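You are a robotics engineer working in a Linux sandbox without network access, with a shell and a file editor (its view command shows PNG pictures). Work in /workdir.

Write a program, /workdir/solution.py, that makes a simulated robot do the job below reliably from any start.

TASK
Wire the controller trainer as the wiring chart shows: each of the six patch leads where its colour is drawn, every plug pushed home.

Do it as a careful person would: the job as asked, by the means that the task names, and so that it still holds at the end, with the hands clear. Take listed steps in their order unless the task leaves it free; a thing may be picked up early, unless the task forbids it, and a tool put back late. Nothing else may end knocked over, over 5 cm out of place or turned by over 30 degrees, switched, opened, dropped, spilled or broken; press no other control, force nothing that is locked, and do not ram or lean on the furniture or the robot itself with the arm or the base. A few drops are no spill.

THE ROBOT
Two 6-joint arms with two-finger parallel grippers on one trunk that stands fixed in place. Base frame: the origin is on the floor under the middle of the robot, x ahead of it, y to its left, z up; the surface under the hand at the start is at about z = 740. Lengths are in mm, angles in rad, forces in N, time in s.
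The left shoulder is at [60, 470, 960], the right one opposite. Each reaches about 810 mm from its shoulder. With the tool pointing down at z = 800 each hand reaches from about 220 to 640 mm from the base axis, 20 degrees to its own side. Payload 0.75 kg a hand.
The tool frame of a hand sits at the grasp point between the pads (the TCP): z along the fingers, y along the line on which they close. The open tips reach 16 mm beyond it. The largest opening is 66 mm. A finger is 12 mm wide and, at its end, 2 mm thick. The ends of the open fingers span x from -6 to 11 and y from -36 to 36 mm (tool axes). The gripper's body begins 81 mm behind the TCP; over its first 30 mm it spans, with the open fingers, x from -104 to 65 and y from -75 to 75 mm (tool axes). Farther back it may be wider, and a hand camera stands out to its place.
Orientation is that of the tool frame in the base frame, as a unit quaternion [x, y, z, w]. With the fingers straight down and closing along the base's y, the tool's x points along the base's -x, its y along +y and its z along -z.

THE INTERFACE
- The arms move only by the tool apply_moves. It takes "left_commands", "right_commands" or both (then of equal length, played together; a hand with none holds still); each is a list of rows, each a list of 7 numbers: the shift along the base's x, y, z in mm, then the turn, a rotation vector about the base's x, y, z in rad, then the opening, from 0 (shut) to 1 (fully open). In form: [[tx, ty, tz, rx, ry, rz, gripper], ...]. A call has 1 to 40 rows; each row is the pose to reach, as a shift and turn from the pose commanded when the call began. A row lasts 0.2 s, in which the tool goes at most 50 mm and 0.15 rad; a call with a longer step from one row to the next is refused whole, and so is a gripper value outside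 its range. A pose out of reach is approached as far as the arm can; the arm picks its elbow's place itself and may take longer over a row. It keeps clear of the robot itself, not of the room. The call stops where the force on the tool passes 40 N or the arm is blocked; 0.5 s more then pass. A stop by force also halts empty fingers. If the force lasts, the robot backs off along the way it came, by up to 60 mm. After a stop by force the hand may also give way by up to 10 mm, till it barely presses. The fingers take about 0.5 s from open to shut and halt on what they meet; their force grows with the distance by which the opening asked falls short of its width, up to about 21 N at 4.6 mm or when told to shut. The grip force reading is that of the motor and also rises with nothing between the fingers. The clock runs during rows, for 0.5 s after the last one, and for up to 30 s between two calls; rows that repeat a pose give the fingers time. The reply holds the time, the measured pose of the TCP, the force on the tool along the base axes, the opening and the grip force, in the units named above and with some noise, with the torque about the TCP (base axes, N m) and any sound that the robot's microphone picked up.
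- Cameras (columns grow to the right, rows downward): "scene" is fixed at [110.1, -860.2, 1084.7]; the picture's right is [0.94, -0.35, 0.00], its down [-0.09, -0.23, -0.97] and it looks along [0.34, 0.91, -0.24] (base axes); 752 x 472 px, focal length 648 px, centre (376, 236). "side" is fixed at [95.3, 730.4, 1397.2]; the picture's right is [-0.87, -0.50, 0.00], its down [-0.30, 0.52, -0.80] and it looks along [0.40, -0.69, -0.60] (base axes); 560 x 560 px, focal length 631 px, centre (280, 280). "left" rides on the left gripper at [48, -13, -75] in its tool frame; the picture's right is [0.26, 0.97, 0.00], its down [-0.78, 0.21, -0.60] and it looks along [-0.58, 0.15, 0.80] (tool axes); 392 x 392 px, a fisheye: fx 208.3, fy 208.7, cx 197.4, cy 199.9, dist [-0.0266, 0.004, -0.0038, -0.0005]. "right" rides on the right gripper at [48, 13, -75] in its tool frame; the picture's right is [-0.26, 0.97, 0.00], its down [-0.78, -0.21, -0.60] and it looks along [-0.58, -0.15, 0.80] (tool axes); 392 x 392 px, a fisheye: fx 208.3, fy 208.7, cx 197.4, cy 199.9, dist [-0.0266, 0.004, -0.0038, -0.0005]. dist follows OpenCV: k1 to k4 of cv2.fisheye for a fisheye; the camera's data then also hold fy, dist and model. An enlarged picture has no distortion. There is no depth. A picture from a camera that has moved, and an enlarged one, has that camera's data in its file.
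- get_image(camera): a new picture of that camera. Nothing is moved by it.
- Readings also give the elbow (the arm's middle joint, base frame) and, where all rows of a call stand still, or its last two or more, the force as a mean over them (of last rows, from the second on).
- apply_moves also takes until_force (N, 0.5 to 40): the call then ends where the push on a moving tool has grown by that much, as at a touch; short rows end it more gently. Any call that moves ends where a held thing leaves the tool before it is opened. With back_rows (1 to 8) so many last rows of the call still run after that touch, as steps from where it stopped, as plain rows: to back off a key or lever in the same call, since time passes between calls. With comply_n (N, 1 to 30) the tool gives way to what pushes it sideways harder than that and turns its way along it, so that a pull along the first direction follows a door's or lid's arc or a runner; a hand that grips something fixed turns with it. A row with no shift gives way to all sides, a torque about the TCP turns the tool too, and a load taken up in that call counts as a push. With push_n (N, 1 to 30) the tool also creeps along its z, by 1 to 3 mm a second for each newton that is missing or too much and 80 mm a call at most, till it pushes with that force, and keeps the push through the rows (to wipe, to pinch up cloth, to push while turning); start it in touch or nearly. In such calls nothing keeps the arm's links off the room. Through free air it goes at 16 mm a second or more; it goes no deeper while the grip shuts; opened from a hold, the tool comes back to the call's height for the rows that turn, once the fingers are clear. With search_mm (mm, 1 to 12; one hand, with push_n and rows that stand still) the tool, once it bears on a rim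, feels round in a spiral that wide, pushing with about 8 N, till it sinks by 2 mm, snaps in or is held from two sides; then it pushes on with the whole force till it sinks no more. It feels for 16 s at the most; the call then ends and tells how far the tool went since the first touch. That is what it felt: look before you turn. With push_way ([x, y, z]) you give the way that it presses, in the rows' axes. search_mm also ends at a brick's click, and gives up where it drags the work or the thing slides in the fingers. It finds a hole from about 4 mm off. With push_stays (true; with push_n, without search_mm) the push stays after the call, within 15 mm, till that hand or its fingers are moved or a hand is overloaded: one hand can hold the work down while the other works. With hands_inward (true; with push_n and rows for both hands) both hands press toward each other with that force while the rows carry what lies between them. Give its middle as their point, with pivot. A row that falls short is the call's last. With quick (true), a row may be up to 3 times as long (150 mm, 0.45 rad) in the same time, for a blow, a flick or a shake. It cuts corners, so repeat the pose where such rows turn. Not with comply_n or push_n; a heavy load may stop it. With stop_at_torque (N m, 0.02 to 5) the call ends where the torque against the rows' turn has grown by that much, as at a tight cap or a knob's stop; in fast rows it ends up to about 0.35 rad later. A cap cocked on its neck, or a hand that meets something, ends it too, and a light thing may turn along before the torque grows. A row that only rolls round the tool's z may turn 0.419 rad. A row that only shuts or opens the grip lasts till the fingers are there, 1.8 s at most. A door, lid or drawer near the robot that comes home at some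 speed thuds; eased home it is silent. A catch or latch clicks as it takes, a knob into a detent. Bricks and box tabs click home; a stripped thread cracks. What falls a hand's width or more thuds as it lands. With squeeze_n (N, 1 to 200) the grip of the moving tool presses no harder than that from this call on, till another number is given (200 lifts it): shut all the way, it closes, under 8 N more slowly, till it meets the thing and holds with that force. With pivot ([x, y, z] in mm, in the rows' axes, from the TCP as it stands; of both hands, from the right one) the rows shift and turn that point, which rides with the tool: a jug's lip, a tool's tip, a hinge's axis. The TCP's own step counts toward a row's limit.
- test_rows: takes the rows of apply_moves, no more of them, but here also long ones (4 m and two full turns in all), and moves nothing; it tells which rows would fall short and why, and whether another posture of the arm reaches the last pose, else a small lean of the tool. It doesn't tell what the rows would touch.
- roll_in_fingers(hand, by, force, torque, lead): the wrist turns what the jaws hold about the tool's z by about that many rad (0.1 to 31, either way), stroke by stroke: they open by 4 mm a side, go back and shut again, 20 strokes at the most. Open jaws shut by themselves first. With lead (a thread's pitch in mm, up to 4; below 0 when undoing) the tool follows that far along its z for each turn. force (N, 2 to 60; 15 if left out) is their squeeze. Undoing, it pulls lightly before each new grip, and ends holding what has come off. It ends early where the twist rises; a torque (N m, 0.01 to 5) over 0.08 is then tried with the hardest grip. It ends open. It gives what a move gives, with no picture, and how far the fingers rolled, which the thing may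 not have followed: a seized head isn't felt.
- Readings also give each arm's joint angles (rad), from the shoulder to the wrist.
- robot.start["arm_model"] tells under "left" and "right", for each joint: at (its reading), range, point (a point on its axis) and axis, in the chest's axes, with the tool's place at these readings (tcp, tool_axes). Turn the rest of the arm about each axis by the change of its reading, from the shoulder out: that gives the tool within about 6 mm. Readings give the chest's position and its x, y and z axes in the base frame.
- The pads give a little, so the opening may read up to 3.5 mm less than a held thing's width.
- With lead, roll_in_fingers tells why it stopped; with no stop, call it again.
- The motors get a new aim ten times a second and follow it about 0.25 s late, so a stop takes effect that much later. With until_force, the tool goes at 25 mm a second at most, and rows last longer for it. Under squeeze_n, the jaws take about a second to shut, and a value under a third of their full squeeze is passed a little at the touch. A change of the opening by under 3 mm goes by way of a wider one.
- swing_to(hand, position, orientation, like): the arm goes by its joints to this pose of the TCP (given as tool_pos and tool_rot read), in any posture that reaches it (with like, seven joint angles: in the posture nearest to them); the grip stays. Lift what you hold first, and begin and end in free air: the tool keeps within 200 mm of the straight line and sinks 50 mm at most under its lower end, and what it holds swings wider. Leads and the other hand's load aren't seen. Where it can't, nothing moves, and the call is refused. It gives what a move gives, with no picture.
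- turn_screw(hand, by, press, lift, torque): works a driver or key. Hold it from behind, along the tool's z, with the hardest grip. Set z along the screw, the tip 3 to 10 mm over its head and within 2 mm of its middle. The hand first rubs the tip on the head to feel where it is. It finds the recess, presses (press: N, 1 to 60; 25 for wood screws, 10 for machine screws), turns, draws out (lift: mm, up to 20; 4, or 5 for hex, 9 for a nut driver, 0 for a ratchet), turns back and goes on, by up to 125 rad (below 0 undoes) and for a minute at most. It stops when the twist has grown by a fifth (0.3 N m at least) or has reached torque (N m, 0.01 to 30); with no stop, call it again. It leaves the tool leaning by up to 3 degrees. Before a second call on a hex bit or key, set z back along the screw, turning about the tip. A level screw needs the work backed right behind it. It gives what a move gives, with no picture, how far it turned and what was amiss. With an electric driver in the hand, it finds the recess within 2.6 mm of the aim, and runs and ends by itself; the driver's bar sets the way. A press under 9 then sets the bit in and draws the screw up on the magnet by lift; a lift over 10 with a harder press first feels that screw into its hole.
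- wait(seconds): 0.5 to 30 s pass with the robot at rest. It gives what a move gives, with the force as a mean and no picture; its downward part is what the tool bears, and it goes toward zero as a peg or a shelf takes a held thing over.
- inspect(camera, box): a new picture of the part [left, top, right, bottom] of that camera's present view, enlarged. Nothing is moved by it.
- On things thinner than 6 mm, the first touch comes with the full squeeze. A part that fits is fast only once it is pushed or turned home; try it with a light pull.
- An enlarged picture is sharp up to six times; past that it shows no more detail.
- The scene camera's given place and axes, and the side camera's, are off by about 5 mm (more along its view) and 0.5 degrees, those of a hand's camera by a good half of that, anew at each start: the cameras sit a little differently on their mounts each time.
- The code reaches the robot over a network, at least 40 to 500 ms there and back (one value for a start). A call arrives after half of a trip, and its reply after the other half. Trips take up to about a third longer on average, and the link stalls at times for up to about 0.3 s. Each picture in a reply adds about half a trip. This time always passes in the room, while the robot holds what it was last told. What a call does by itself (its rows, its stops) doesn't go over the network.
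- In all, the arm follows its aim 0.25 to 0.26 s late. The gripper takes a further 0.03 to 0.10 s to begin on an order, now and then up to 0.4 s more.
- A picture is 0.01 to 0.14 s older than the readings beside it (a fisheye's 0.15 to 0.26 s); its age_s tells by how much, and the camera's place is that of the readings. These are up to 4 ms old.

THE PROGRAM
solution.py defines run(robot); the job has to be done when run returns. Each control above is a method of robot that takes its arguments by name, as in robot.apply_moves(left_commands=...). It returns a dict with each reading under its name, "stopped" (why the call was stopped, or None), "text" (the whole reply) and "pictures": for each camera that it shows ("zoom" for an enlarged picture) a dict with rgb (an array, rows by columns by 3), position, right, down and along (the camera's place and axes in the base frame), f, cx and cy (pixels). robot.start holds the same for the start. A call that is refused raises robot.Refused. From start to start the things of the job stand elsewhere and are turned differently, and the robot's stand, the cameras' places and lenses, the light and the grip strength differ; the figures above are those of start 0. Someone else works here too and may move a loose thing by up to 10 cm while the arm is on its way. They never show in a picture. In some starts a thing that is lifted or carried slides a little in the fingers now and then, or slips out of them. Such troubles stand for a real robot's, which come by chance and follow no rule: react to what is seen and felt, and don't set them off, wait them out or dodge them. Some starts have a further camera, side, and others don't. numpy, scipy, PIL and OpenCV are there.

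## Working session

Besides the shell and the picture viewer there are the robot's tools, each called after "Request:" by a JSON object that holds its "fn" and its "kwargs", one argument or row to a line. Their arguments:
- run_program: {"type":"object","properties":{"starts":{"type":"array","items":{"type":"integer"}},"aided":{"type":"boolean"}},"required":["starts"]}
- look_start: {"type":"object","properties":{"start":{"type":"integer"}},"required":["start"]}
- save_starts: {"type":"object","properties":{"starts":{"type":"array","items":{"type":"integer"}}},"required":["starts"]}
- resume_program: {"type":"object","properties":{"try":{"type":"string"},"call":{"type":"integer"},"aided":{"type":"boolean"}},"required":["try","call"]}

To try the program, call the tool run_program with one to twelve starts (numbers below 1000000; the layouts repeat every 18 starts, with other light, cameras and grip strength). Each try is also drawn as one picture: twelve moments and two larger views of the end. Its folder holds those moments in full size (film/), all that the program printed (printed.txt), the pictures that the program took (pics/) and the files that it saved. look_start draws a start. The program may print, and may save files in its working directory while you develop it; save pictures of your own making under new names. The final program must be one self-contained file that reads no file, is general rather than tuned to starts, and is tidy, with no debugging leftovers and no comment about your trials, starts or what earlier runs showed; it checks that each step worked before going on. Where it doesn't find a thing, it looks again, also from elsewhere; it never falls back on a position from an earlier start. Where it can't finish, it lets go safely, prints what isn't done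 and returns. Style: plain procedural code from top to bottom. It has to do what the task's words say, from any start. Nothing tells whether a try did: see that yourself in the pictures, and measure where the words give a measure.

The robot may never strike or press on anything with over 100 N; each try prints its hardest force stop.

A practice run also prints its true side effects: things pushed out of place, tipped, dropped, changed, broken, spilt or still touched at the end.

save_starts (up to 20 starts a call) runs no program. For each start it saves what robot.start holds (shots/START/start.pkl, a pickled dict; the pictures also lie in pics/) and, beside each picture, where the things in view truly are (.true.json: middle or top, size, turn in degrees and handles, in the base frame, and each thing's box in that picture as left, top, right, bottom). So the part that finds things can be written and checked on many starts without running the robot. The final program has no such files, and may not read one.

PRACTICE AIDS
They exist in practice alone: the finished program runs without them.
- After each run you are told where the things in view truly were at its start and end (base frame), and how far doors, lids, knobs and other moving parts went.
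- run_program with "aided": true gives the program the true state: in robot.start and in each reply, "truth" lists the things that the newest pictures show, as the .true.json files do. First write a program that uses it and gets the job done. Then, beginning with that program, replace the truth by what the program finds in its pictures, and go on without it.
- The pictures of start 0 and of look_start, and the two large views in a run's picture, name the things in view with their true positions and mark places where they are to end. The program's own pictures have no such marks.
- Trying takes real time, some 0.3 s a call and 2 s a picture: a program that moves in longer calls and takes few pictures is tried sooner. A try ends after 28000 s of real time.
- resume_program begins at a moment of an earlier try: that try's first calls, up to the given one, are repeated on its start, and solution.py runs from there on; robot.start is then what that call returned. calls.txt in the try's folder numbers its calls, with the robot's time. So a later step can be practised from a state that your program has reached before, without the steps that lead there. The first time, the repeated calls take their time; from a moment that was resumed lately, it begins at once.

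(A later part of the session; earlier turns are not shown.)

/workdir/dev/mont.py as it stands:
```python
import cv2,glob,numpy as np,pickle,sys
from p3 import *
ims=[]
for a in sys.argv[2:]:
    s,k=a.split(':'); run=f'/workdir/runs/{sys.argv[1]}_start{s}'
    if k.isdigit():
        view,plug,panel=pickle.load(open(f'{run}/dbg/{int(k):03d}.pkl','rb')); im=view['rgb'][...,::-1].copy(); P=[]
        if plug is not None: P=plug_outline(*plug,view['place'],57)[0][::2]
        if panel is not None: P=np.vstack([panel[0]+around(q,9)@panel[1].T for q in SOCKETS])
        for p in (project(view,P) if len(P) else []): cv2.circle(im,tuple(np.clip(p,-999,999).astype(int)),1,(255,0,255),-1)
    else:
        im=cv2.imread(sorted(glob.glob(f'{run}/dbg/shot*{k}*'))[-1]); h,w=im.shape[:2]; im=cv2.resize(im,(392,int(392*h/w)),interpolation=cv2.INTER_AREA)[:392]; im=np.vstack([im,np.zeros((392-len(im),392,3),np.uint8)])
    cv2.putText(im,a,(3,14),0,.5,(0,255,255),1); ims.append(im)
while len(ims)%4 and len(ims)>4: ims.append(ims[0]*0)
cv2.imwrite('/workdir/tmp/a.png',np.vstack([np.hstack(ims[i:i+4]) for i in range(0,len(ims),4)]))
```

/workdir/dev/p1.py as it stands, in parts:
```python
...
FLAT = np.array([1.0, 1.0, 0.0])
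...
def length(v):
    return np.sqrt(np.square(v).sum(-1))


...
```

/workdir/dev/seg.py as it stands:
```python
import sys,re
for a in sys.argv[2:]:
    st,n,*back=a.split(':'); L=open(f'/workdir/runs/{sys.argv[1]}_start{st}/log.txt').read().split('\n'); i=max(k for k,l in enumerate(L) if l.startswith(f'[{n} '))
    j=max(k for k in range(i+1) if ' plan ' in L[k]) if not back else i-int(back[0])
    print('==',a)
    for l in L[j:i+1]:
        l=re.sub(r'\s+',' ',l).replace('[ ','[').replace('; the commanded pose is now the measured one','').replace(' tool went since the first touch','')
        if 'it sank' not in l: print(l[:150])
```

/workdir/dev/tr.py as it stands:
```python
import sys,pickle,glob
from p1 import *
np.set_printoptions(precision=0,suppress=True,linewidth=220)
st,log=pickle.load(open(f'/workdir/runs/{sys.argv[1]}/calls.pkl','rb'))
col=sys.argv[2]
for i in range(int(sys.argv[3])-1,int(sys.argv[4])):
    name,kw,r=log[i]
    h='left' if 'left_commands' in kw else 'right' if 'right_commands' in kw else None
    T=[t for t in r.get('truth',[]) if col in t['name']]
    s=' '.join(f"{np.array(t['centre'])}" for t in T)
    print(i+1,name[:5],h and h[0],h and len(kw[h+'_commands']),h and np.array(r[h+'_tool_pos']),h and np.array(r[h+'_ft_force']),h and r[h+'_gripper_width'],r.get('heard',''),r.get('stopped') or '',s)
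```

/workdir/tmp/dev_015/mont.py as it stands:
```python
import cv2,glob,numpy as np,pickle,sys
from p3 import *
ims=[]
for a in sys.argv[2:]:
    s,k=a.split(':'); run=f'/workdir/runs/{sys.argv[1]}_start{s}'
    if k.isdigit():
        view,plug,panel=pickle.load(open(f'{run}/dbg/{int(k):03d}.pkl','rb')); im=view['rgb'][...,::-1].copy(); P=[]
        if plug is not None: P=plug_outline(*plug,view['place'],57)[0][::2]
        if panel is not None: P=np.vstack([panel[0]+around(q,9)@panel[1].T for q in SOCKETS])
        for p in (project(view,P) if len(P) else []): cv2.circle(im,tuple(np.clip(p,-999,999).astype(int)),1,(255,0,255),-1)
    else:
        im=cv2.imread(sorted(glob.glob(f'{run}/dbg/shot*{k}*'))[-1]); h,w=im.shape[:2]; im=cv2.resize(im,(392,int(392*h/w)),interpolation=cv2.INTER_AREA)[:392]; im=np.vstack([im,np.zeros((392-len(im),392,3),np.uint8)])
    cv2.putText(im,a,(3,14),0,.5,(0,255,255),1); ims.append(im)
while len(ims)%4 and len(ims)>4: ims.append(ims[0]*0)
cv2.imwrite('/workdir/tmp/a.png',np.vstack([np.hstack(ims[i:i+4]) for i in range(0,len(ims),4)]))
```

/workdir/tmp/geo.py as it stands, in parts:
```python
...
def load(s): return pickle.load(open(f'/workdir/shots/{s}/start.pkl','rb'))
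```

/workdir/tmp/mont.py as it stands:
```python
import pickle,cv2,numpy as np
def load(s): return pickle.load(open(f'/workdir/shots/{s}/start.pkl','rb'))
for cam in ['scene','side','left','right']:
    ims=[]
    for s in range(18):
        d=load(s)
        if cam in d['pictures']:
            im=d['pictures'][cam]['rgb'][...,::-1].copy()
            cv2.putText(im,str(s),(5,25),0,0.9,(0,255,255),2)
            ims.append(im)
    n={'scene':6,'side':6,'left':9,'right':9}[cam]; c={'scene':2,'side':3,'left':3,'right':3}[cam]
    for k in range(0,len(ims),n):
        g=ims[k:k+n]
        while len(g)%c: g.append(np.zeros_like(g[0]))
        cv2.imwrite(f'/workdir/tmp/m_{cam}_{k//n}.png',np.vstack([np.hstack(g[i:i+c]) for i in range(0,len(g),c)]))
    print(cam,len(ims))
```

```bash
cd /workdir/dev; cat > tr2.py <<'E'
import sys,pickle,glob
from p1 import *
np.set_printoptions(precision=1,suppress=True,linewidth=220)
st,log=pickle.load(open(f'/workdir/runs/{sys.argv[1]}/calls.pkl','rb'))
col=sys.argv[2]
for i in range(int(sys.argv[3])-1,min(len(log),int(sys.argv[4]))):
    name,kw,r=log[i]
    h='left' if 'left_commands' in kw else 'right' if 'right_commands' in kw else None
    T=[t for t in r.get('truth',[]) if t['name']==col+' plug' and t['centre'][2]>770]
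    s=' '.join(f"{np.array(t['centre']).astype(int)} t{t['tilt']} {t['foot_top_z']}" for t in T)
    if h: print(i+1,h[0],len(kw[h+'_commands']),np.array(kw[h+'_commands'][-1][:3]),np.array(r[h+'_tool_pos']),np.array(r[h+'_ft_force']).round(),r[h+'_gripper_width'],r.get('heard',''),r.get('stopped') or '',s)
E
python tr2.py 019_start24 black 266 272; python tr2.py 019_start33 red 696 704;  python tr2.py 019_start34 blue 392 399; python tr2.py 019_start18 green 1058 1090; grep -h "peck SNAP" ../runs/019_start24/log.txt | sed -n 4p;  grep -h "peck SNAP" ../runs/019_start34/log.txt | sed -n 5p; tail -12 ../runs/019_start18/printed.txt
```

```text
266 r 3 [ -6.   -6.3 -25.2] [445.8  -0.8 822.1] [3. 2. 6.] 11.6   [449   9 811] t3 [782.0, 840.0]
267 r 3 [ 6.   6.3 18.7] [445.7  -0.8 822. ] [-1. -1.  1.] 11.6   [449   9 811] t3 [782.0, 840.0]
268 r 3 [ -9.5 -10.  -37.2] [446.   -0.7 818.3] [-1.  2. 16.] 11.6   [449   9 807] t3 [779.0, 836.0]
269 r 3 [ -2.6  -2.6 -11.7] [446.   -0.8 817. ] [-1.  0. 20.] 11.6 snap  [449   9 806] t3 [777.0, 835.0]
270 r 3 [12.1 12.6 43.9] [446.3  -0.  818. ] [-4. -2.  1.] 11.6   [449  10 808] t1 [779.0, 836.0]
271 r 2 [0. 0. 0.] [446.9  -0.3 818.3] [-2. -2.  1.] 24.5   [449  10 808] t1 [779.0, 837.0]
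272 r 9 [  1.2 -31.   37.3] [447.4 -32.  845.7] [ 2.  2. -1.] 24.5   [449  10 808] t1 [779.0, 836.0]
696 l 3 [ -6.8   5.3 -17. ] [377.2 144.6 818.6] [ 3. -2.  6.] 11.2   [472 122 805] t0 [777.0, 834.0] [381 135 811] t3 [783.0, 840.0]
697 l 3 [ 6.8 -5.3 11.1] [377.3 144.5 818.5] [-4.  2.  1.] 11.2   [472 122 805] t0 [777.0, 834.0] [381 135 811] t3 [782.0, 840.0]
698 l 3 [ -9.3   7.5 -22.5] [377.3 144.7 815. ] [ 4. -2. 14.] 11.2   [472 122 805] t0 [777.0, 834.0] [381 135 808] t3 [779.0, 837.0]
699 l 3 [-2.1  1.9 -7.9] [377.3 144.6 814.3] [ 3. -1. 18.] 11.2   [472 122 805] t0 [777.0, 834.0] [381 135 807] t3 [778.0, 836.0]
700 l 3 [-2.   1.8 -5.1] [377.4 144.6 813.7] [ 3. -1. 22.] 11.2   [472 122 805] t0 [777.0, 834.0] [381 135 806] t3 [778.0, 835.0]
701 l 3 [-2.1  1.9 -5. ] [377.4 144.6 812.7] [ 3. -2. 24.] 11.2 snap  [472 122 805] t0 [777.0, 834.0] [381 134 806] t3 [777.0, 834.0]
702 l 3 [ 15.6 -13.1  34.6] [377.6 144.3 812.6] [-0.  3.  5.] 11.2   [472 122 805] t0 [777.0, 834.0] [381 134 806] t2 [777.0, 834.0]
703 l 2 [0. 0. 0.] [377.7 144.1 812.7] [-2.  1.  1.] 23.2   [472 122 805] t0 [777.0, 834.0] [382 133 807] t2 [778.0, 836.0]
704 l 9 [13.8 29.5 35.1] [390.6 172.1 840.9] [ 1. -1. -2.] 23.2   [472 122 805] t0 [777.0, 834.0] [382 133 807] t2 [778.0, 836.0]
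392 l 6 [-0.  0. -8.] [456.2 102.  829.6] [-1.  0. -0.] 11.1   [455  95 817] t0 [789.0, 846.0]
393 l 3 [ -6.3   5.3 -21. ] [454.6 103.5 823.3] [ 2. -4.  4.] 11.1   [454  96 811] t2 [783.0, 840.0]
394 l 3 [ 6.3 -5.3 14.7] [454.7 103.4 823.5] [-3.  1. -2.] 11.1   [454  96 812] t2 [783.0, 840.0]
395 l 3 [ -9.8   8.4 -30.5] [454.9 103.4 819.3] [ 3. -2. 14.] 11.1   [454  96 808] t2 [779.0, 836.0]
396 l 3 [ -2.5   2.2 -10.5] [454.8 103.6 817.7] [ 4. -1. 19.] 11.1 snap  [454  96 806] t2 [777.0, 835.0]
397 l 3 [ 12.3 -10.6  35.3] [455.7 103.1 818.1] [-3.  6.  3.] 11.1   [455  96 806] t2 [778.0, 835.0]
398 l 2 [0. 0. 0.] [455.6 103.4 818. ] [-2.  1.  0.] 23.0   [455  96 808] t2 [779.0, 836.0]
399 l 9 [10.7 29.1 37.3] [465.3 130.  849.4] [ 1.  0. -1.] 23.0   [455  96 808] t2 [779.0, 836.0]
1058 r 7 [ 0.   0.2 -8. ] [427.8 -46.3 833. ] [3. 1. 0.] 10.9   [434 -53 817] t1 [788.0, 845.0] [529 -86 805] t0 [776.0, 833.0]
1059 r 3 [ -5.2  -9.5 -27.5] [426.5 -46.8 827. ] [5. 3. 8.] 10.9   [433 -53 811] t1 [782.0, 839.0] [529 -86 805] t0 [776.0, 833.0]
1060 r 3 [ 5.2  9.5 21.5] [426.4 -46.6 827.4] [-1. -3. -0.] 10.9   [433 -53 811] t2 [782.0, 840.0] [529 -86 805] t0 [776.0, 833.0]
1061 r 3 [ -6.4 -11.8 -32.5] [426.6 -46.7 825.9] [ 2.  3. 15.] 10.9   [433 -53 809] t2 [781.0, 838.0] [529 -86 805] t0 [776.0, 833.0]
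1062 r 3 [-1.6 -2.9 -8.3] [426.4 -46.6 824.7] [ 3.  5. 17.] 10.9   [433 -53 808] t1 [780.0, 837.0] [529 -86 805] t0 [776.0, 833.0]
1063 r 3 [-1.6 -3.  -8. ] [426.4 -46.6 824.2] [ 6.  5. 20.] 10.9   [433 -53 808] t2 [779.0, 836.0] [529 -86 805] t0 [776.0, 833.0]
1064 r 3 [-1.6 -3.  -7.2] [426.2 -47.  821.3] [ 8.  5. 22.] 10.9 snap  [433 -53 805] t2 [777.0, 834.0] [529 -86 805] t0 [776.0, 833.0]
1065 r 3 [11.2 20.7 49.9] [426.1 -46.7 821. ] [-1. -1.  2.] 10.9   [433 -53 805] t2 [777.0, 834.0] [529 -86 805] t0 [776.0, 833.0]
1066 r 2 [0. 0. 0.] [427.2 -47.6 820.9] [-0. -1.  2.] 22.7   [435 -52 807] t2 [778.0, 835.0] [529 -86 805] t0 [776.0, 833.0]
1067 r 10 [-20.7  -2.6  46.3] [406.7 -48.1 860.7] [ 2.  2. -1.] 23.0   [435 -52 807] t2 [778.0, 835.0] [529 -86 805] t0 [776.0, 833.0]
1071 r 26 [ -80.3 -404.8  161.3] [ 326.2 -450.5 1034.6] [1. 0. 0.] 23.0   [435 -52 807] t2 [778.0, 835.0] [529 -86 805] t0 [776.0, 833.0]
1072 l 18 [ 143.  -354.8  -36.2] [473.  101.  984.5] [-2.  2. -2.] 22.7   [435 -52 807] t2 [778.0, 835.0] [529 -86 805] t0 [776.0, 833.0]
1074 l 18 [-144.4  353.1   35.7] [ 327.8  451.2 1031.8] [ 2. -0.  1.] 22.7   [435 -52 807] t2 [778.0, 835.0] [529 -86 805] t0 [776.0, 833.0]
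1075 r 18 [144.6 380.2 -36.8] [470.4 -71.2 990.6] [-1. -2. -1.] 23.0   [435 -52 807] t2 [778.0, 835.0] [529 -86 805] t0 [776.0, 833.0]
1077 r 18 [-144.  -381.7   31.4] [ 328.1 -451.3 1029.6] [ 1. -0.  1.] 23.0   [435 -52 807] t2 [778.0, 835.0] [529 -86 805] t0 [776.0, 833.0]
[270 592s] peck SNAP [  1.   -0.3 -12.2] 11.6 drift [0. 0. 0.] NOTE [1.0, -0.3, -1.6] NOTE (7, [-0.6, -0.8, -6.5]) NOTE (0, [-0.7, -0.8, -6.6]) NOTE (13, [0.3, 0.1, -3.7]) NOTE (17, [0.3, 0.0, -5.0]) NOTE (0, [0.6, 0.8, -4.0])
[397 857s] peck SNAP [ -0.7  -0.2 -12.8] 11.1 drift [0. 0. 0.] NOTE [0.3, 0.9, -1.3] NOTE (7, [-1.6, 1.5, -6.3]) NOTE (0, [-1.5, 1.4, -6.1]) NOTE (13, [0.2, 0.0, -4.2]) NOTE (17, [0.1, 0.2, -5.8]) NOTE (0, [1.0, -0.3, -5.4])
All six leads are plugged in as the chart shows.
12 1915 79
```

```bash
cd /workdir/dev; cat > t13.py <<'E'
import sys,pickle,glob,re
from p1 import *
import collections
C=collections.Counter()
for d in sorted(glob.glob(f'/workdir/runs/{sys.argv[1]}_start*')):
    st,log=pickle.load(open(d+'/calls.pkl','rb'))
    for i,(name,kw,r) in enumerate(log):
        if 'snap' in r.get('heard',''):
            h='left' if 'left_commands' in kw else 'right'; p=np.array(r[h+'_tool_pos'])
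            out=[]
            for j in (i-1,i,i+1,i+2,i+3):
                T=[t for t in log[j][2].get('truth',[]) if t['name'].endswith('plug') and t['tilt']<12 and t['centre'][2]<825]
                t=min(T,key=lambda t:length((np.array(t['centre'])-p)*FLAT),default=None)
                if t and length((np.array(t['centre'])-p)*FLAT)<20: out.append((round(sum(t['foot_top_z'])+t['centre'][2]-776-833-805),t['tilt']))
            if len(out)==5:
                bad=out[-1][0]>3
                if bad or out[1][1]>1 or out[1][0]>3: print(d[-2:],i+1,out,round(r[h+'_ft_force'][2]),np.round(log[i+1][2][h+'_ft_force']),'BAD'*bad, r['heard'])
                else: C[out[1],out[-1]]+=1
print(C)
E
python t13.py 019
```

```text
18 123 [(12, 4), (1, 4), (1, 4), (1, 1), (1, 1)] 15 [-5.  3. -0.]  snap
18 167 [(12, 2), (1, 3), (1, 3), (0, 1), (0, 1)] 16 [-2.  3.  1.]  snap
18 208 [(12, 1), (1, 3), (1, 3), (0, 1), (0, 1)] 16 [-3. -3. -0.]  snap
18 746 [(22, 2), (4, 3), (3, 3), (3, 1), (3, 1)] 10 [-0.  0.  1.]  snap
18 832 [(20, 1), (1, 2), (1, 2), (0, 1), (0, 1)] 10 [ 0. -1. -0.]  snap
18 1064 [(9, 2), (2, 2), (2, 2), (6, 2), (6, 2)] 22 [-1. -1.  2.] BAD snap
20 94 [(15, 0), (0, 2), (0, 1), (0, 1), (0, 1)] 15 [-5.  4. -0.]  snap
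20 210 [(6, 2), (0, 2), (0, 2), (0, 1), (0, 1)] 16 [-6. -5.  1.]  snap
20 250 [(18, 1), (0, 2), (0, 2), (0, 1), (0, 1)] 13 [-2. -1. -1.]  snap
20 326 [(7, 2), (0, 3), (0, 2), (0, 1), (0, 1)] 17 [-1. -1. -0.]  snap
20 364 [(12, 3), (1, 4), (1, 3), (1, 1), (1, 1)] 16 [-0.  0.  1.]  snap
20 428 [(13, 2), (0, 2), (0, 2), (0, 1), (0, 1)] 14 [-2.  1. -3.]  snap
20 759 [(7, 2), (0, 2), (0, 2), (0, 1), (0, 1)] 17 [-2.  1.  1.]  snap
20 851 [(25, 1), (3, 2), (2, 2), (2, 2), (2, 2)] 9 [-2. -3. -2.]  snap
20 928 [(21, 1), (4, 3), (4, 2), (4, 1), (4, 1)] 10 [-1. -1. -3.] BAD snap
22 151 [(4, 2), (0, 2), (0, 2), (0, 1), (0, 1)] 19 [-2.  6. -1.]  snap
22 190 [(18, 2), (1, 3), (1, 3), (0, 1), (0, 1)] 11 [-3. -4.  2.]  snap
22 250 [(10, 4), (1, 4), (1, 3), (0, 1), (0, 1)] 17 [-2.  1. -0.]  snap
22 292 [(5, 2), (0, 2), (0, 2), (0, 1), (0, 1)] 18 [-1.  1.  1.]  snap
22 546 [(5, 2), (0, 2), (0, 2), (0, 1), (0, 1)] 16 [-3. -0. -0.]  snap
22 602 [(15, 3), (3, 3), (2, 3), (2, 1), (2, 1)] 11 [-0. -0. -2.]  snap
22 683 [(18, 2), (0, 2), (0, 2), (0, 1), (0, 1)] 11 [-2. -2.  0.]  snap
22 741 [(7, 1), (0, 2), (0, 2), (0, 1), (0, 1)] 17 [-0. -4. -1.]  snap
24 87 [(17, 1), (0, 2), (0, 2), (0, 1), (0, 1)] 14 [-0.  1.  2.]  snap
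24 200 [(11, 2), (1, 2), (1, 2), (0, 1), (0, 1)] 16 [-4. -4.  2.]  snap
24 269 [(8, 3), (4, 3), (9, 1), (10, 1), (9, 1)] 20 [-4. -2.  1.] BAD snap
24 391 [(12, 2), (0, 2), (0, 2), (0, 1), (0, 1)] 14 [ 3. -4. -2.]  snap
24 427 [(4, 3), (1, 3), (1, 2), (0, 2), (0, 2)] 19 [-0.  4. -2.]  snap
24 739 [(6, 2), (0, 2), (0, 2), (0, 1), (0, 1)] 16 [0. 3. 3.]  snap
24 831 [(19, 2), (3, 2), (3, 2), (3, 1), (3, 1)] 11 [-0. -2. -1.]  snap
24 897 [(11, 2), (0, 2), (0, 2), (0, 1), (0, 1)] 16 [-2. -5.  1.]  snap
27 259 [(19, 3), (1, 3), (1, 3), (1, 1), (1, 1)] 12 [-2. -2.  1.]  snap
27 1043 [(17, 2), (0, 2), (0, 2), (0, 1), (0, 1)] 15 [-5. -3.  2.]  snap
27 1123 [(5, 2), (0, 2), (0, 2), (0, 1), (0, 1)] 18 [ 1. -1. -0.]  snap
28 232 [(11, 1), (0, 2), (0, 1), (0, 1), (0, 1)] 18 [-4. -4.  2.]  snap
28 375 [(5, 2), (0, 2), (0, 2), (0, 1), (0, 1)] 15 [-2.  1. -2.]  snap
28 494 [(19, 3), (1, 3), (1, 2), (0, 2), (0, 2)] 12 [-2.  1.  1.]  snap
28 821 [(20, 1), (4, 2), (4, 2), (4, 1), (4, 1)] 10 [ 5. -2. -1.] BAD snap
28 1048 [(6, 2), (0, 2), (0, 2), (0, 1), (0, 1)] 16 [-0. -0.  0.]  snap
28 1138 [(12, 1), (0, 2), (0, 2), (0, 1), (0, 1)] 17 [-3. -1. -0.]  snap
30 95 [(18, 2), (1, 3), (1, 2), (1, 2), (1, 2)] 13 [-4. -6. -2.]  snap
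30 155 [(19, 2), (0, 2), (0, 2), (0, 1), (0, 1)] 13 [-4. -4.  2.]  snap
30 490 [(19, 2), (1, 2), (1, 2), (0, 1), (0, 1)] 10 [-7.  6.  2.]  snap
30 964 [(27, 2), (3, 3), (2, 2), (2, 1), (2, 1)] 11 [-6.  7.  3.]  snap
30 1099 [(6, 2), (0, 2), (0, 2), (0, 1), (0, 1)] 16 [-1.  2. -2.]  snap
30 1204 [(17, 2), (0, 2), (0, 1), (0, 1), (0, 1)] 13 [-6. -3.  2.]  snap
30 1266 [(4, 4), (1, 4), (1, 4), (1, 1), (1, 1)] 18 [ 0. -1. -0.]  snap
31 91 [(23, 0), (3, 2), (2, 2), (2, 1), (2, 1)] 10 [-5.  5.  1.]  snap
31 150 [(12, 3), (1, 4), (1, 3), (0, 1), (0, 1)] 16 [-2.  4.  1.]  snap
31 194 [(11, 2), (0, 2), (0, 2), (0, 1), (0, 1)] 17 [-6. -7.  1.]  snap
31 713 [(13, 2), (1, 3), (1, 3), (0, 1), (0, 1)] 14 [-3.  2.  0.]  snap
31 877 [(13, 3), (1, 3), (1, 3), (1, 2), (1, 1)] 13 [-2.  2.  1.]  snap
32 90 [(16, 1), (0, 2), (0, 1), (0, 1), (0, 1)] 12 [-2.  4.  0.]  snap
32 690 [(25, 1), (4, 1), (2, 1), (2, 1), (2, 1)] 9 [-2.  3. -1.]  snap
33 91 [(4, 3), (1, 3), (1, 2), (0, 1), (0, 1)] 18 [0. 4. 1.]  snap
33 128 [(6, 2), (0, 2), (0, 2), (0, 1), (0, 1)] 19 [-0.  1.  1.]  snap
33 269 [(21, 2), (2, 2), (1, 2), (2, 2), (2, 2)] 10 [-2. -7.  1.]  snap
33 405 [(13, 3), (1, 3), (1, 3), (2, 1), (2, 1)] 12 [ 1. -2. -1.]  snap
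33 448 [(19, 1), (1, 3), (1, 3), (1, 1), (1, 1)] 10 [-0.  4. -1.]  snap
33 648 [(19, 2), (2, 2), (1, 2), (2, 1), (2, 1)] 10 [-0. -1.  0.]  snap
33 701 [(5, 3), (3, 3), (3, 2), (7, 2), (7, 2)] 24 [-0.  3.  5.] BAD snap
33 792 [(5, 2), (0, 3), (0, 2), (0, 1), (0, 1)] 18 [2. 0. 0.]  snap
34 88 [(7, 3), (1, 3), (0, 3), (0, 1), (0, 1)] 16 [ 0.  5. -2.]  snap
34 207 [(18, 1), (0, 2), (0, 2), (0, 1), (0, 1)] 11 [-5. -6.  1.]  snap
34 396 [(9, 2), (4, 2), (5, 2), (9, 2), (9, 2)] 19 [-3.  6.  3.] BAD snap
35 291 [(16, 2), (0, 2), (0, 2), (0, 1), (0, 1)] 13 [-5. -3. -1.]  snap
35 543 [(16, 1), (0, 2), (0, 2), (0, 1), (0, 1)] 12 [-1.  3.  1.]  snap
Counter({((0, 1), (0, 1)): 17, ((0, 1), (0, 0)): 4, ((0, 0), (0, 0)): 3, ((3, 1), (2, 1)): 2, ((1, 1), (0, 1)): 2, ((2, 1), (2, 1)): 2, ((2, 1), (1, 1)): 1, ((2, 1), (2, 0)): 1, ((3, 1), (3, 1)): 1, ((-1, 0), (0, 0)): 1, ((-1, 0), (-1, 0)): 1})
```

```bash
cd /workdir/dev; for a in 18:1065 24:270 33:702 34:397; do python seg.py 019 $a:14 | grep -E "socket|held|==" | cut -c1-60 | tail -4; done
```

```text
[1038 1849s #244] socket 0.81 2.8 [-0.1 -0.2 -2. ] [0. -0.4 
[1039 1849s #245] held 0.81 0.8 [32.5 -1.1 27.3] 62.3 -0.3 2
[1042 1853s #246] socket 0.81 3.1 [-0. -0.3 -1.9] [-0. -0.3 
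[1055 1872s #247] socket 0.66 2.8 [0.1 -0.2 -1.8] [-0.1 -0.3
[259 577s #47] held 0.76 0.81 [25.3 -0.5 36.2] 50.5 -1.4 24
[261 580s #48] socket 1.0 2.8 [0.5 -0.5 0.4] [-0.1 0. -0.2]
[262 580s #49] held 0.69 0.76 [25.2 0. 36.2] 50.4 0.2 24
[264 583s #50] socket 1.0 2.5 [0.7 -0.6 0.4] [-0.1 0.3 -0.1]
[674 1294s #157] socket 0.75 3.7 [-0.2 0.6 -0.3] [-0.2 -0.2 
[675 1294s #158] held 0.68 0.93 [28.3 -1.8 31.9] 53.6 -1.5 2
[677 1297s #159] socket 0.81 2.8 [-0.6 0.2 -1. ] [-0.2 -0.1 
[692 1318s #160] socket 0.69 3.7 [-0.9 1.2 -1.1] [0.1 0.2 0.
[384 839s #71] held 0.68 0.72 [28.1 -0.6 33.5] 50.7 -0.8 24
[386 842s #72] socket 1.0 4.9 [-0.2 -0.3 -0.1] [-0.1 -0.1 0.
[387 842s #73] held 0.77 0.83 [28.1 -0.5 33.4] 50.8 -0.2 24
[389 844s #74] socket 1.0 3.9 [-0.2 -0. 0.3] [-0. -0.1 0.2]
```

```bash
cd /workdir/dev; python mont.py 019 18:247 24:50 33:160 34:74 18:scene_green5 24:scene_black2 33:scene_red3 34:scene_blue1; ls ../runs/019_start{18,24,33,34}/dbg/ | grep -E "_end"
```

```text
shot_1078_scene_end.jpg
shot_1079_side_end.jpg
shot_0911_scene_end.jpg
shot_0912_side_end.jpg
shot_0861_scene_end.jpg
shot_0862_side_end.jpg
shot_1093_scene_end.jpg
shot_1094_side_end.jpg
```

View /workdir/tmp/a.png

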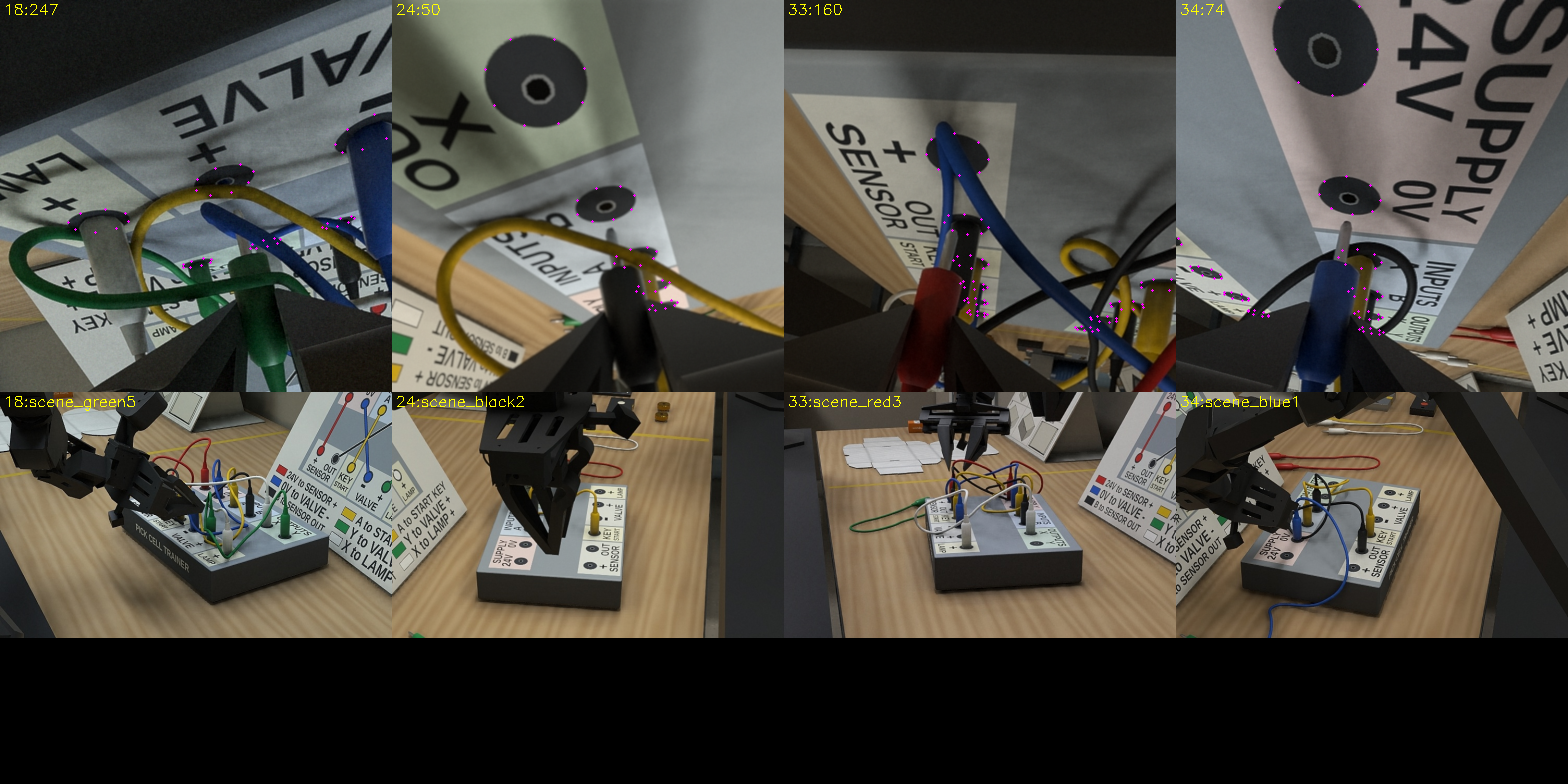

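```bash
cd /workdir/dev; python - <<'E'
import cv2,numpy as np,glob
ims=[]
for s,k in ((18,'scene_end'),(24,'scene_end'),(33,'side_end'),(34,'scene_end'),(24,'side_black2'),(34,'side_blue1')):
    im=cv2.imread(glob.glob(f'/workdir/runs/019_start{s}/dbg/shot*{k}.jpg')[0]); h,w=im.shape[:2]; print(h,w)
    im=im[int(h*.2):int(h*.8),int(w*.22):int(w*.78)]; im=cv2.resize(im,(520,400),interpolation=cv2.INTER_CUBIC); cv2.putText(im,f'{s} {k}',(3,14),0,.5,(0,255,255),1); ims.append(im)
cv2.imwrite('/workdir/tmp/a.png',np.vstack([np.hstack(ims[:3]),np.hstack(ims[3:])]))
E
```

```text
472 752
472 752
560 560
472 752
560 560
560 560
```

View /workdir/tmp/a.png

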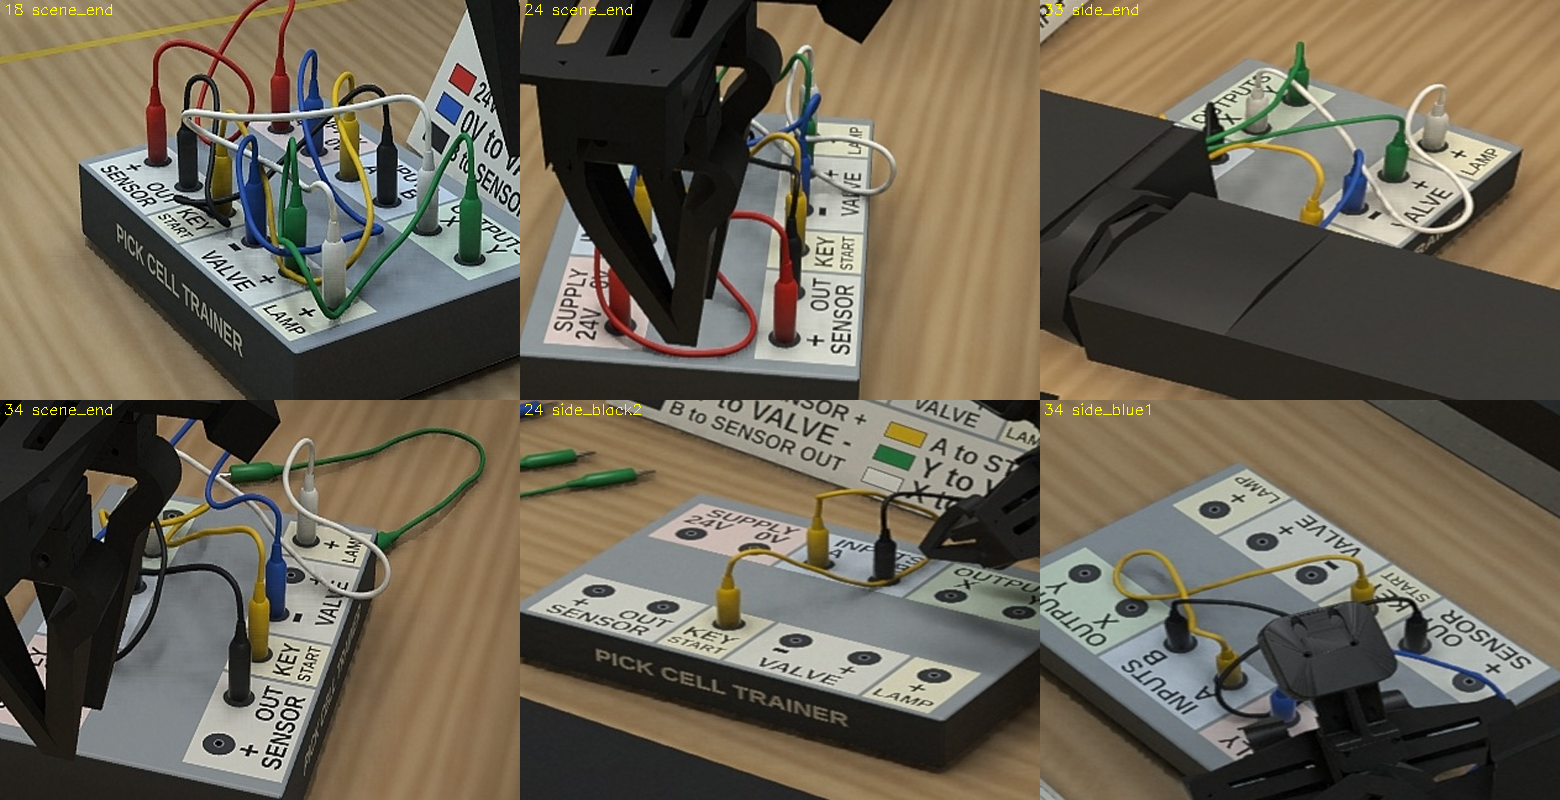

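```bash
cd /workdir/dev; python seg.py 019 32:813:32 | cut -c1-170; python tr.py 019_start32 red 786 812 | grep -v inspe; python mont.py 019 32:scene_red0 32:scene_red1 32:scene_red3 32:scene_red4 32:scene_red5 32:scene_red6 32:scene_red7 32:scene_red8
```

```text
== 32:813:32
[747 1506s #160] confirm red 0.69 [385.4 98.3 749.9] 109.0 pitch 11.0 slid 1.9
[747 1506s] plan red 6 {'left': 0.2, 'right': 0.5} 5.5 0 left [62. 180. 9. 0.]
[747 1506s] move left [90. 0. 0. 0.] [286.3 65.1 747.1] -100.0 []
[751 1515s #161] confirm red 0.85 [386.2 98.8 747.4] 109.0 pitch 1.0 slid 0.4
[753 1517s #162] confirm red 0.9 [387.6 98.5 747.2] 111.0 pitch -0.0 slid -0.3
[757 1526s] down [-1. -0.4 0.5] [0. 0.3 -0.4] [-0.4, 0.3, 0.1] grasp [90. 0. 0. 0.] 0 pinch 0 NOTE 6.8 NOTE 2.0 NOTE 4.3 NOTE 2.7
[758 1527s] grip 11.5 [-35.7 0. 9.8] -90.0
[762 1545s] laid 10.7 [310.6 58.6 779.5]
[767 1556s] ===== red 6 9
[771 1564s #163] confirm red 0.43 [323.1 40.8 747.4] 1.0 pitch -1.0 slid 0.4
[772 1564s #164] confirm red 0.54 [267.6 74.7 751.2] -46.0 pitch 17.0 slid -0.2
[773 1564s #165] confirm red 0.31 [227.8 65. 747.4] -31.0 pitch 1.0 slid 0.5
[776 1569s #166] confirm red 0.83 [268.4 75.4 747.5] -54.0 pitch 2.0 slid 0.3
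[776 1569s] plan red 6 {'left': 0.2, 'right': 0.5} 3.6 0 left [51. 180. -17. -19.]
[781 1587s #167] confirm red 0.88 [269.5 75.8 747.6] -55.0 pitch 2.0 slid -0.5
[783 1590s #168] confirm red 0.89 [269.9 75.7 747.7] -55.0 pitch 2.0 slid -0.8
[785 1595s] down [2.2 0.4 -0.8] [0.1 0.5 0. ] [-0.2, -0.8, 0.4] grasp [51. 180. -17. -19.] 0 pinch 0 NOTE 0.6 NOTE 2.5
[786 1596s] grip 10.9 [23.2 -0. 34.4] 50.0
[788 1598s #169] held 0.68 0.87 [25.8 -2. 35.6] 52.1 -2.5 24
[788 1598s] bearing left 6 0.2 -105.0
[792 1612s #170] socket 0.09 1.2 [-14.3 20. 6.2] [-0.4 -2.7 4.7]
[793 1612s #171] held 0.82 0.82 [25.8 -2.6 35.6] 52.0 -4.0 24
[795 1615s #172] socket 0.19 0.5 [3. 5. 4.] [1.2 0.3 0.3]
[796 1615s #173] held 0.9 0.91 [25.8 -2.6 35.6] 52.1 -3.8 24
[798 1619s #174] held 0.82 0.87 [26.2 -2.5 34.6] 52.5 -2.6 24
[798 1619s] bearing left 6 0.3 -23.0
[801 1629s #175] socket 0.06 0.7 [7.8 -8.1 -7.8] [2.7 -5.3 1.7]
[802 1629s #176] held 0.77 0.82 [26.4 -2.3 34.6] 52.4 -3.0 24
[804 1632s #177] socket 0.0 0.5 [5.8 -6.4 -9.1] [-1.6 -2.4 2. ]
[805 1632s #178] held 0.87 0.89 [26.4 -2.3 34.6] 52.4 -2.8 24
[806 1636s] move left [51. 180. -17. -19.] [505.8 117.5 747.1] -100.0 []
[808 1647s] laid 10.7 [505.5 119.9 750.2]
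[813 1652s] ===== red 7 9
786 apply l 2 [266.  88. 754.] [-2.  6.  8.] 10.9   [291.  82. 808.] [329.  47. 808.] [272.  73. 746.]
787 apply l 8 [268.  88. 805.] [ 2. -2. -2.] 10.9   [293.  78. 838.] [329.  47. 808.] [273.  74. 797.]
789 apply l 40 [378.  32. 894.] [-4.  2.  0.] 10.9   [307.  43. 880.] [329.  47. 808.] [377.  21. 886.]
790 apply l 11 [395.  22. 893.] [ 1. -1.  0.] 10.9   [309.  45. 875.] [329.  47. 808.] [395.  11. 886.]
791 apply l 7 [394.  25. 871.] [-0.  1.  0.] 10.9   [308.  45. 864.] [329.  47. 808.] [394.  13. 865.]
794 apply l 7 [393.  25. 848.] [-2.  2. -1.] 10.9   [307.  45. 854.] [329.  47. 808.] [394.  13. 841.]
797 apply l 11 [395.  23. 897.] [ 2. -2. -1.] 10.9   [309.  46. 877.] [329.  47. 808.] [396.  12. 890.]
799 apply l 32 [377.  10. 904.] [ 1. -2. -0.] 10.9   [311.  24. 881.] [329.  47. 808.] [398.  14. 891.]
800 apply l 8 [376.  11. 881.] [-0.  0.  0.] 10.9   [310.  27. 869.] [329.  47. 808.] [397.  14. 869.]
803 apply l 8 [376.  10. 854.] [-1.  0.  2.] 10.7   [309.  29. 855.] [329.  47. 808.] [397.  13. 842.]
806 apply l 11 [377.  10. 903.] [-0. -2.  0.] 10.7   [310.  23. 883.] [329.  47. 808.] [397.  13. 890.]
807 apply l 35 [506. 130. 796.] [ 3. -1.  0.] 10.7   [448. 100. 833.] [330.  47. 808.] [506. 118. 785.]
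808 apply l 10 [507. 131. 756.] [-1. -0.  1.] 10.7   [449. 100. 808.] [330.  47. 808.] [508. 118. 747.]
809 apply l 2 [507. 131. 756.] [-2. -0.  2.] 22.7   [450.  98. 808.] [330.  47. 808.] [507. 123. 747.]
810 apply l 9 [510. 157. 787.] [ 1.  0. -1.] 22.7   [439.  98. 817.] [330.  47. 808.] [504. 129. 749.]
```

View /workdir/tmp/a.png

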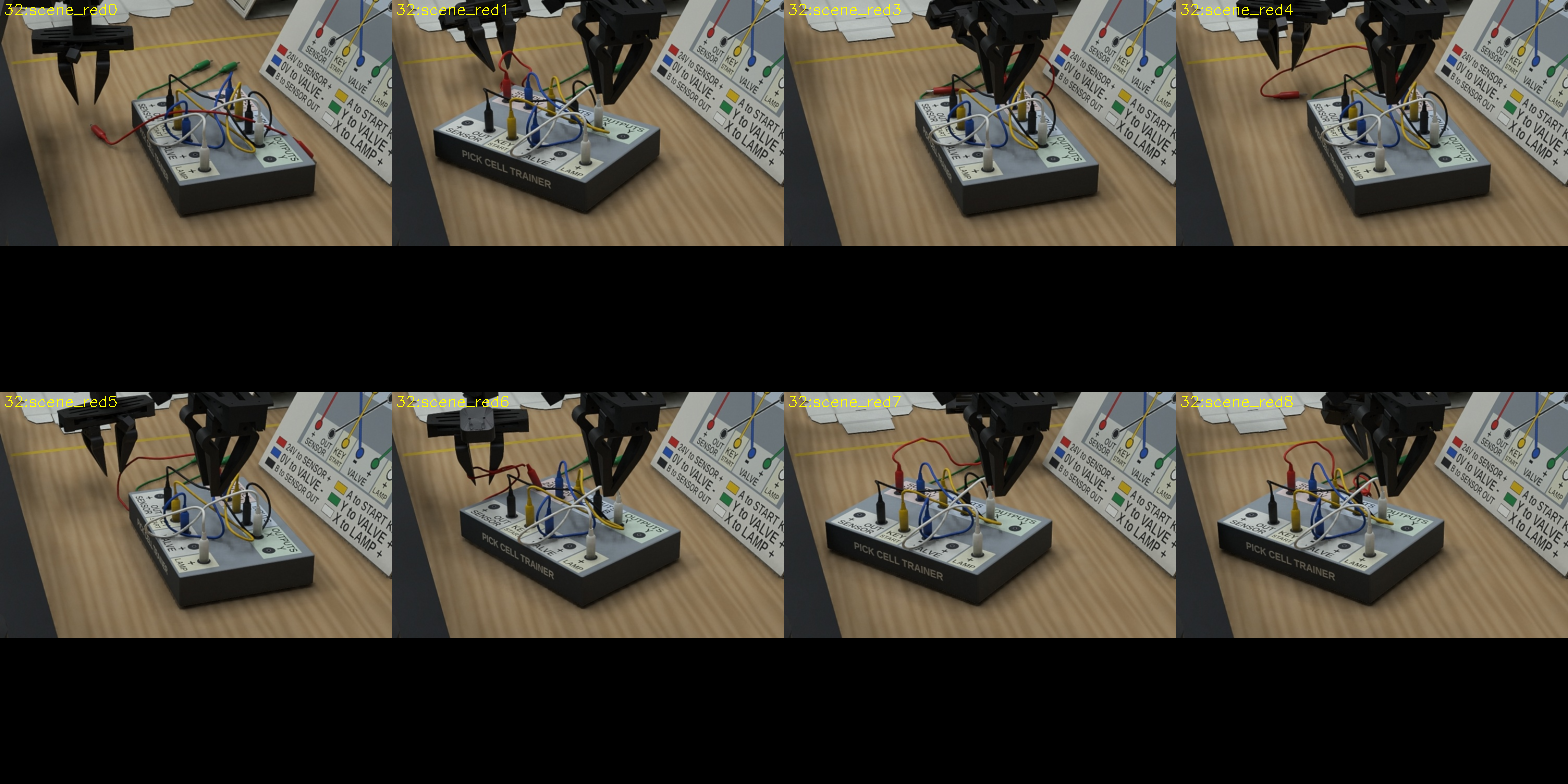

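```bash
cd /workdir/dev; python tr.py 019_start32 red 716 766 | grep -v inspe | cut -c1-150; python - <<'E'
import cv2,numpy as np,glob
ims=[]
for k in ('0715_scene','0716_side','0738_scene','0739_side','0765_scene','0766_side'):
    g=glob.glob(f'/workdir/runs/019_start32/dbg/shot_{k[:4]}*') or glob.glob(f'/workdir/runs/019_start32/dbg/shot_{int(k[:4])-1:04d}*')
    print(g)
    im=cv2.imread(g[0]); h,w=im.shape[:2]
    im=cv2.resize(im,(520,400),interpolation=cv2.INTER_AREA); cv2.putText(im,g[0][-22:],(3,14),0,.5,(0,255,255),1); ims.append(im)
cv2.imwrite('/workdir/tmp/a.png',np.vstack([np.hstack(ims[0::2]),np.hstack(ims[1::2])]))
E
```

```text
717 wait None None None None None   [412. 124. 812.] [486.  15. 805.] [349. 160. 746.]
718 apply l 15 [348. 179. 957.] [ 1. -1. -0.] 23.7   [412. 124. 812.] [486.  15. 805.] [349. 160. 746.]
721 apply l 2 [348. 178. 957.] [ 0. -0. -1.] 25.6   [412. 124. 812.] [486.  15. 805.] [349. 160. 746.]
722 apply l 40 [346. 165. 916.] [-2.  2. -0.] 25.6   [412. 124. 812.] [486.  15. 805.] [349. 160. 746.]
723 apply l 24 [343. 160. 822.] [-1.  1. -1.] 25.6   [412. 124. 812.] [486.  15. 805.] [349. 160. 746.]
724 apply l 7 [343. 157. 800.] [ 1. -1.  0.] 25.6   [413. 124. 810.] [486.  15. 805.] [349. 160. 746.]
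726 apply l 7 [347. 149. 782.] [-2.  2. -0.] 25.6   [414. 124. 812.] [486.  15. 805.] [351. 159. 746.]
728 apply l 8 [347. 159. 760.] [ 0. -0. -1.] 25.6   [438. 131. 797.] [486.  15. 805.] [362. 153. 746.]
729 apply l 6 [349. 157. 757.] [-0.  0. -0.] 25.6   [441. 130. 797.] [486.  15. 805.] [363. 149. 746.]
730 apply l 5 [348. 158. 755.] [-1.  2.  2.] 25.6   [441. 131. 798.] [486.  15. 805.] [363. 149. 746.]
731 apply l 2 [348. 158. 755.] [-1.  1. -0.] 11.3   [430. 129. 802.] [486.  15. 805.] [368. 156. 747.]
732 apply l 8 [348. 158. 804.] [ 1. -2. -1.] 11.3   [432. 132. 826.] [486.  15. 805.] [367. 156. 795.]
733 apply l 40 [350. 136. 851.] [-2.  4.  0.] 11.3   [401. 106. 859.] [486.  15. 805.] [331. 148. 846.]
734 apply l 34 [354. 115. 804.] [  9. -10.   0.] 11.3   [385. 104. 820.] [481.  20. 805.] [355.  97. 798.]
735 apply l 10 [354. 113. 767.] [ 13. -14.   6.] 11.3   [385. 103. 791.] [479.  21. 805.] [356.  95. 761.]
736 apply l 2 [359. 109. 770.] [ 0. -0. -1.] 23.3   [395.  91. 792.] [483.  17. 806.] [378. 106. 746.]
737 apply l 10 [341. 127. 800.] [ 2. -3. -1.] 23.3   [394.  81. 792.] [483.  17. 806.] [388. 103. 746.]
740 wait None None None None None   [394.  81. 792.] [483.  17. 806.] [388. 103. 746.]
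741 apply l 14 [351. 118. 958.] [ 0. -1. -1.] 23.3   [394.  81. 792.] [483.  17. 806.] [388. 103. 746.]
745 apply l 6 [373. 148. 957.] [ 1. -1.  1.] 23.3   [394.  81. 792.] [483.  17. 806.] [388. 103. 746.]
748 apply l 2 [373. 148. 957.] [ 0.  0. -1.] 26.2   [394.  81. 792.] [483.  17. 806.] [388. 103. 746.]
749 apply l 12 [383. 110. 819.] [-0.  1.  1.] 26.2   [394.  81. 792.] [483.  17. 806.] [388. 103. 746.]
750 apply l 7 [385. 105. 799.] [-2.  2. -1.] 26.2   [394.  81. 792.] [483.  17. 806.] [388. 103. 746.]
752 apply l 7 [401.  99. 781.] [-3.  3.  1.] 26.2   [398.  83. 790.] [483.  17. 806.] [389. 103. 746.]
754 apply l 8 [391.  95. 755.] [ 1. -2.  1.] 26.2   [394.  79. 789.] [483.  17. 806.] [389. 103. 746.]
755 apply l 6 [391.  92. 760.] [ 1. -1. -1.] 26.2   [395.  80. 791.] [483.  17. 806.] [389. 103. 746.]
756 apply l 6 [392.  93. 757.] [ 0. -1. -1.] 26.2   [395.  80. 790.] [483.  17. 806.] [390. 103. 746.]
757 apply l 6 [393.  92. 755.] [-0.  0.  0.] 26.2   [396.  80. 789.] [483.  17. 806.] [390. 103. 746.]
758 apply l 2 [394.  93. 755.] [-1.  1.  1.] 11.5   [396.  80. 789.] [483.  17. 806.] [391. 103. 747.]
759 apply l 8 [393.  92. 804.] [-1.  1. -2.] 11.5   [394.  80. 815.] [483.  17. 806.] [390. 103. 795.]
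760 apply l 40 [328.  77. 851.] [17. -7. -4.] 11.5   [348.  80. 843.] [409.  42. 806.] [333.  74. 843.]
761 apply l 14 [313.  70. 812.] [13. -1.  3.] 11.5   [340.  76. 816.] [386.  46. 806.] [313.  65. 804.]
762 apply l 12 [313.  63. 787.] [20.  8. 27.] 10.7   [339.  69. 793.] [384.  47. 806.] [314.  59. 784.]
763 apply l 2 [311.  61. 785.] [21.  1. 21.] 14.7   [335.  68. 790.] [382.  47. 806.] [312.  57. 775.]
764 apply l 10 [294.  69. 810.] [20. -5.  5.] 19.5   [316.  74. 804.] [373.  47. 806.] [287.  59. 746.]
['/workdir/runs/019_start32/dbg/shot_0715_scene_red4.jpg']
['/workdir/runs/019_start32/dbg/shot_0716_side_red4.jpg']
['/workdir/runs/019_start32/dbg/shot_0738_scene_red5.jpg']
['/workdir/runs/019_start32/dbg/shot_0739_side_red5.jpg']
['/workdir/runs/019_start32/dbg/shot_0765_scene_red6.jpg']
['/workdir/runs/019_start32/dbg/shot_0766_side_red6.jpg']
```

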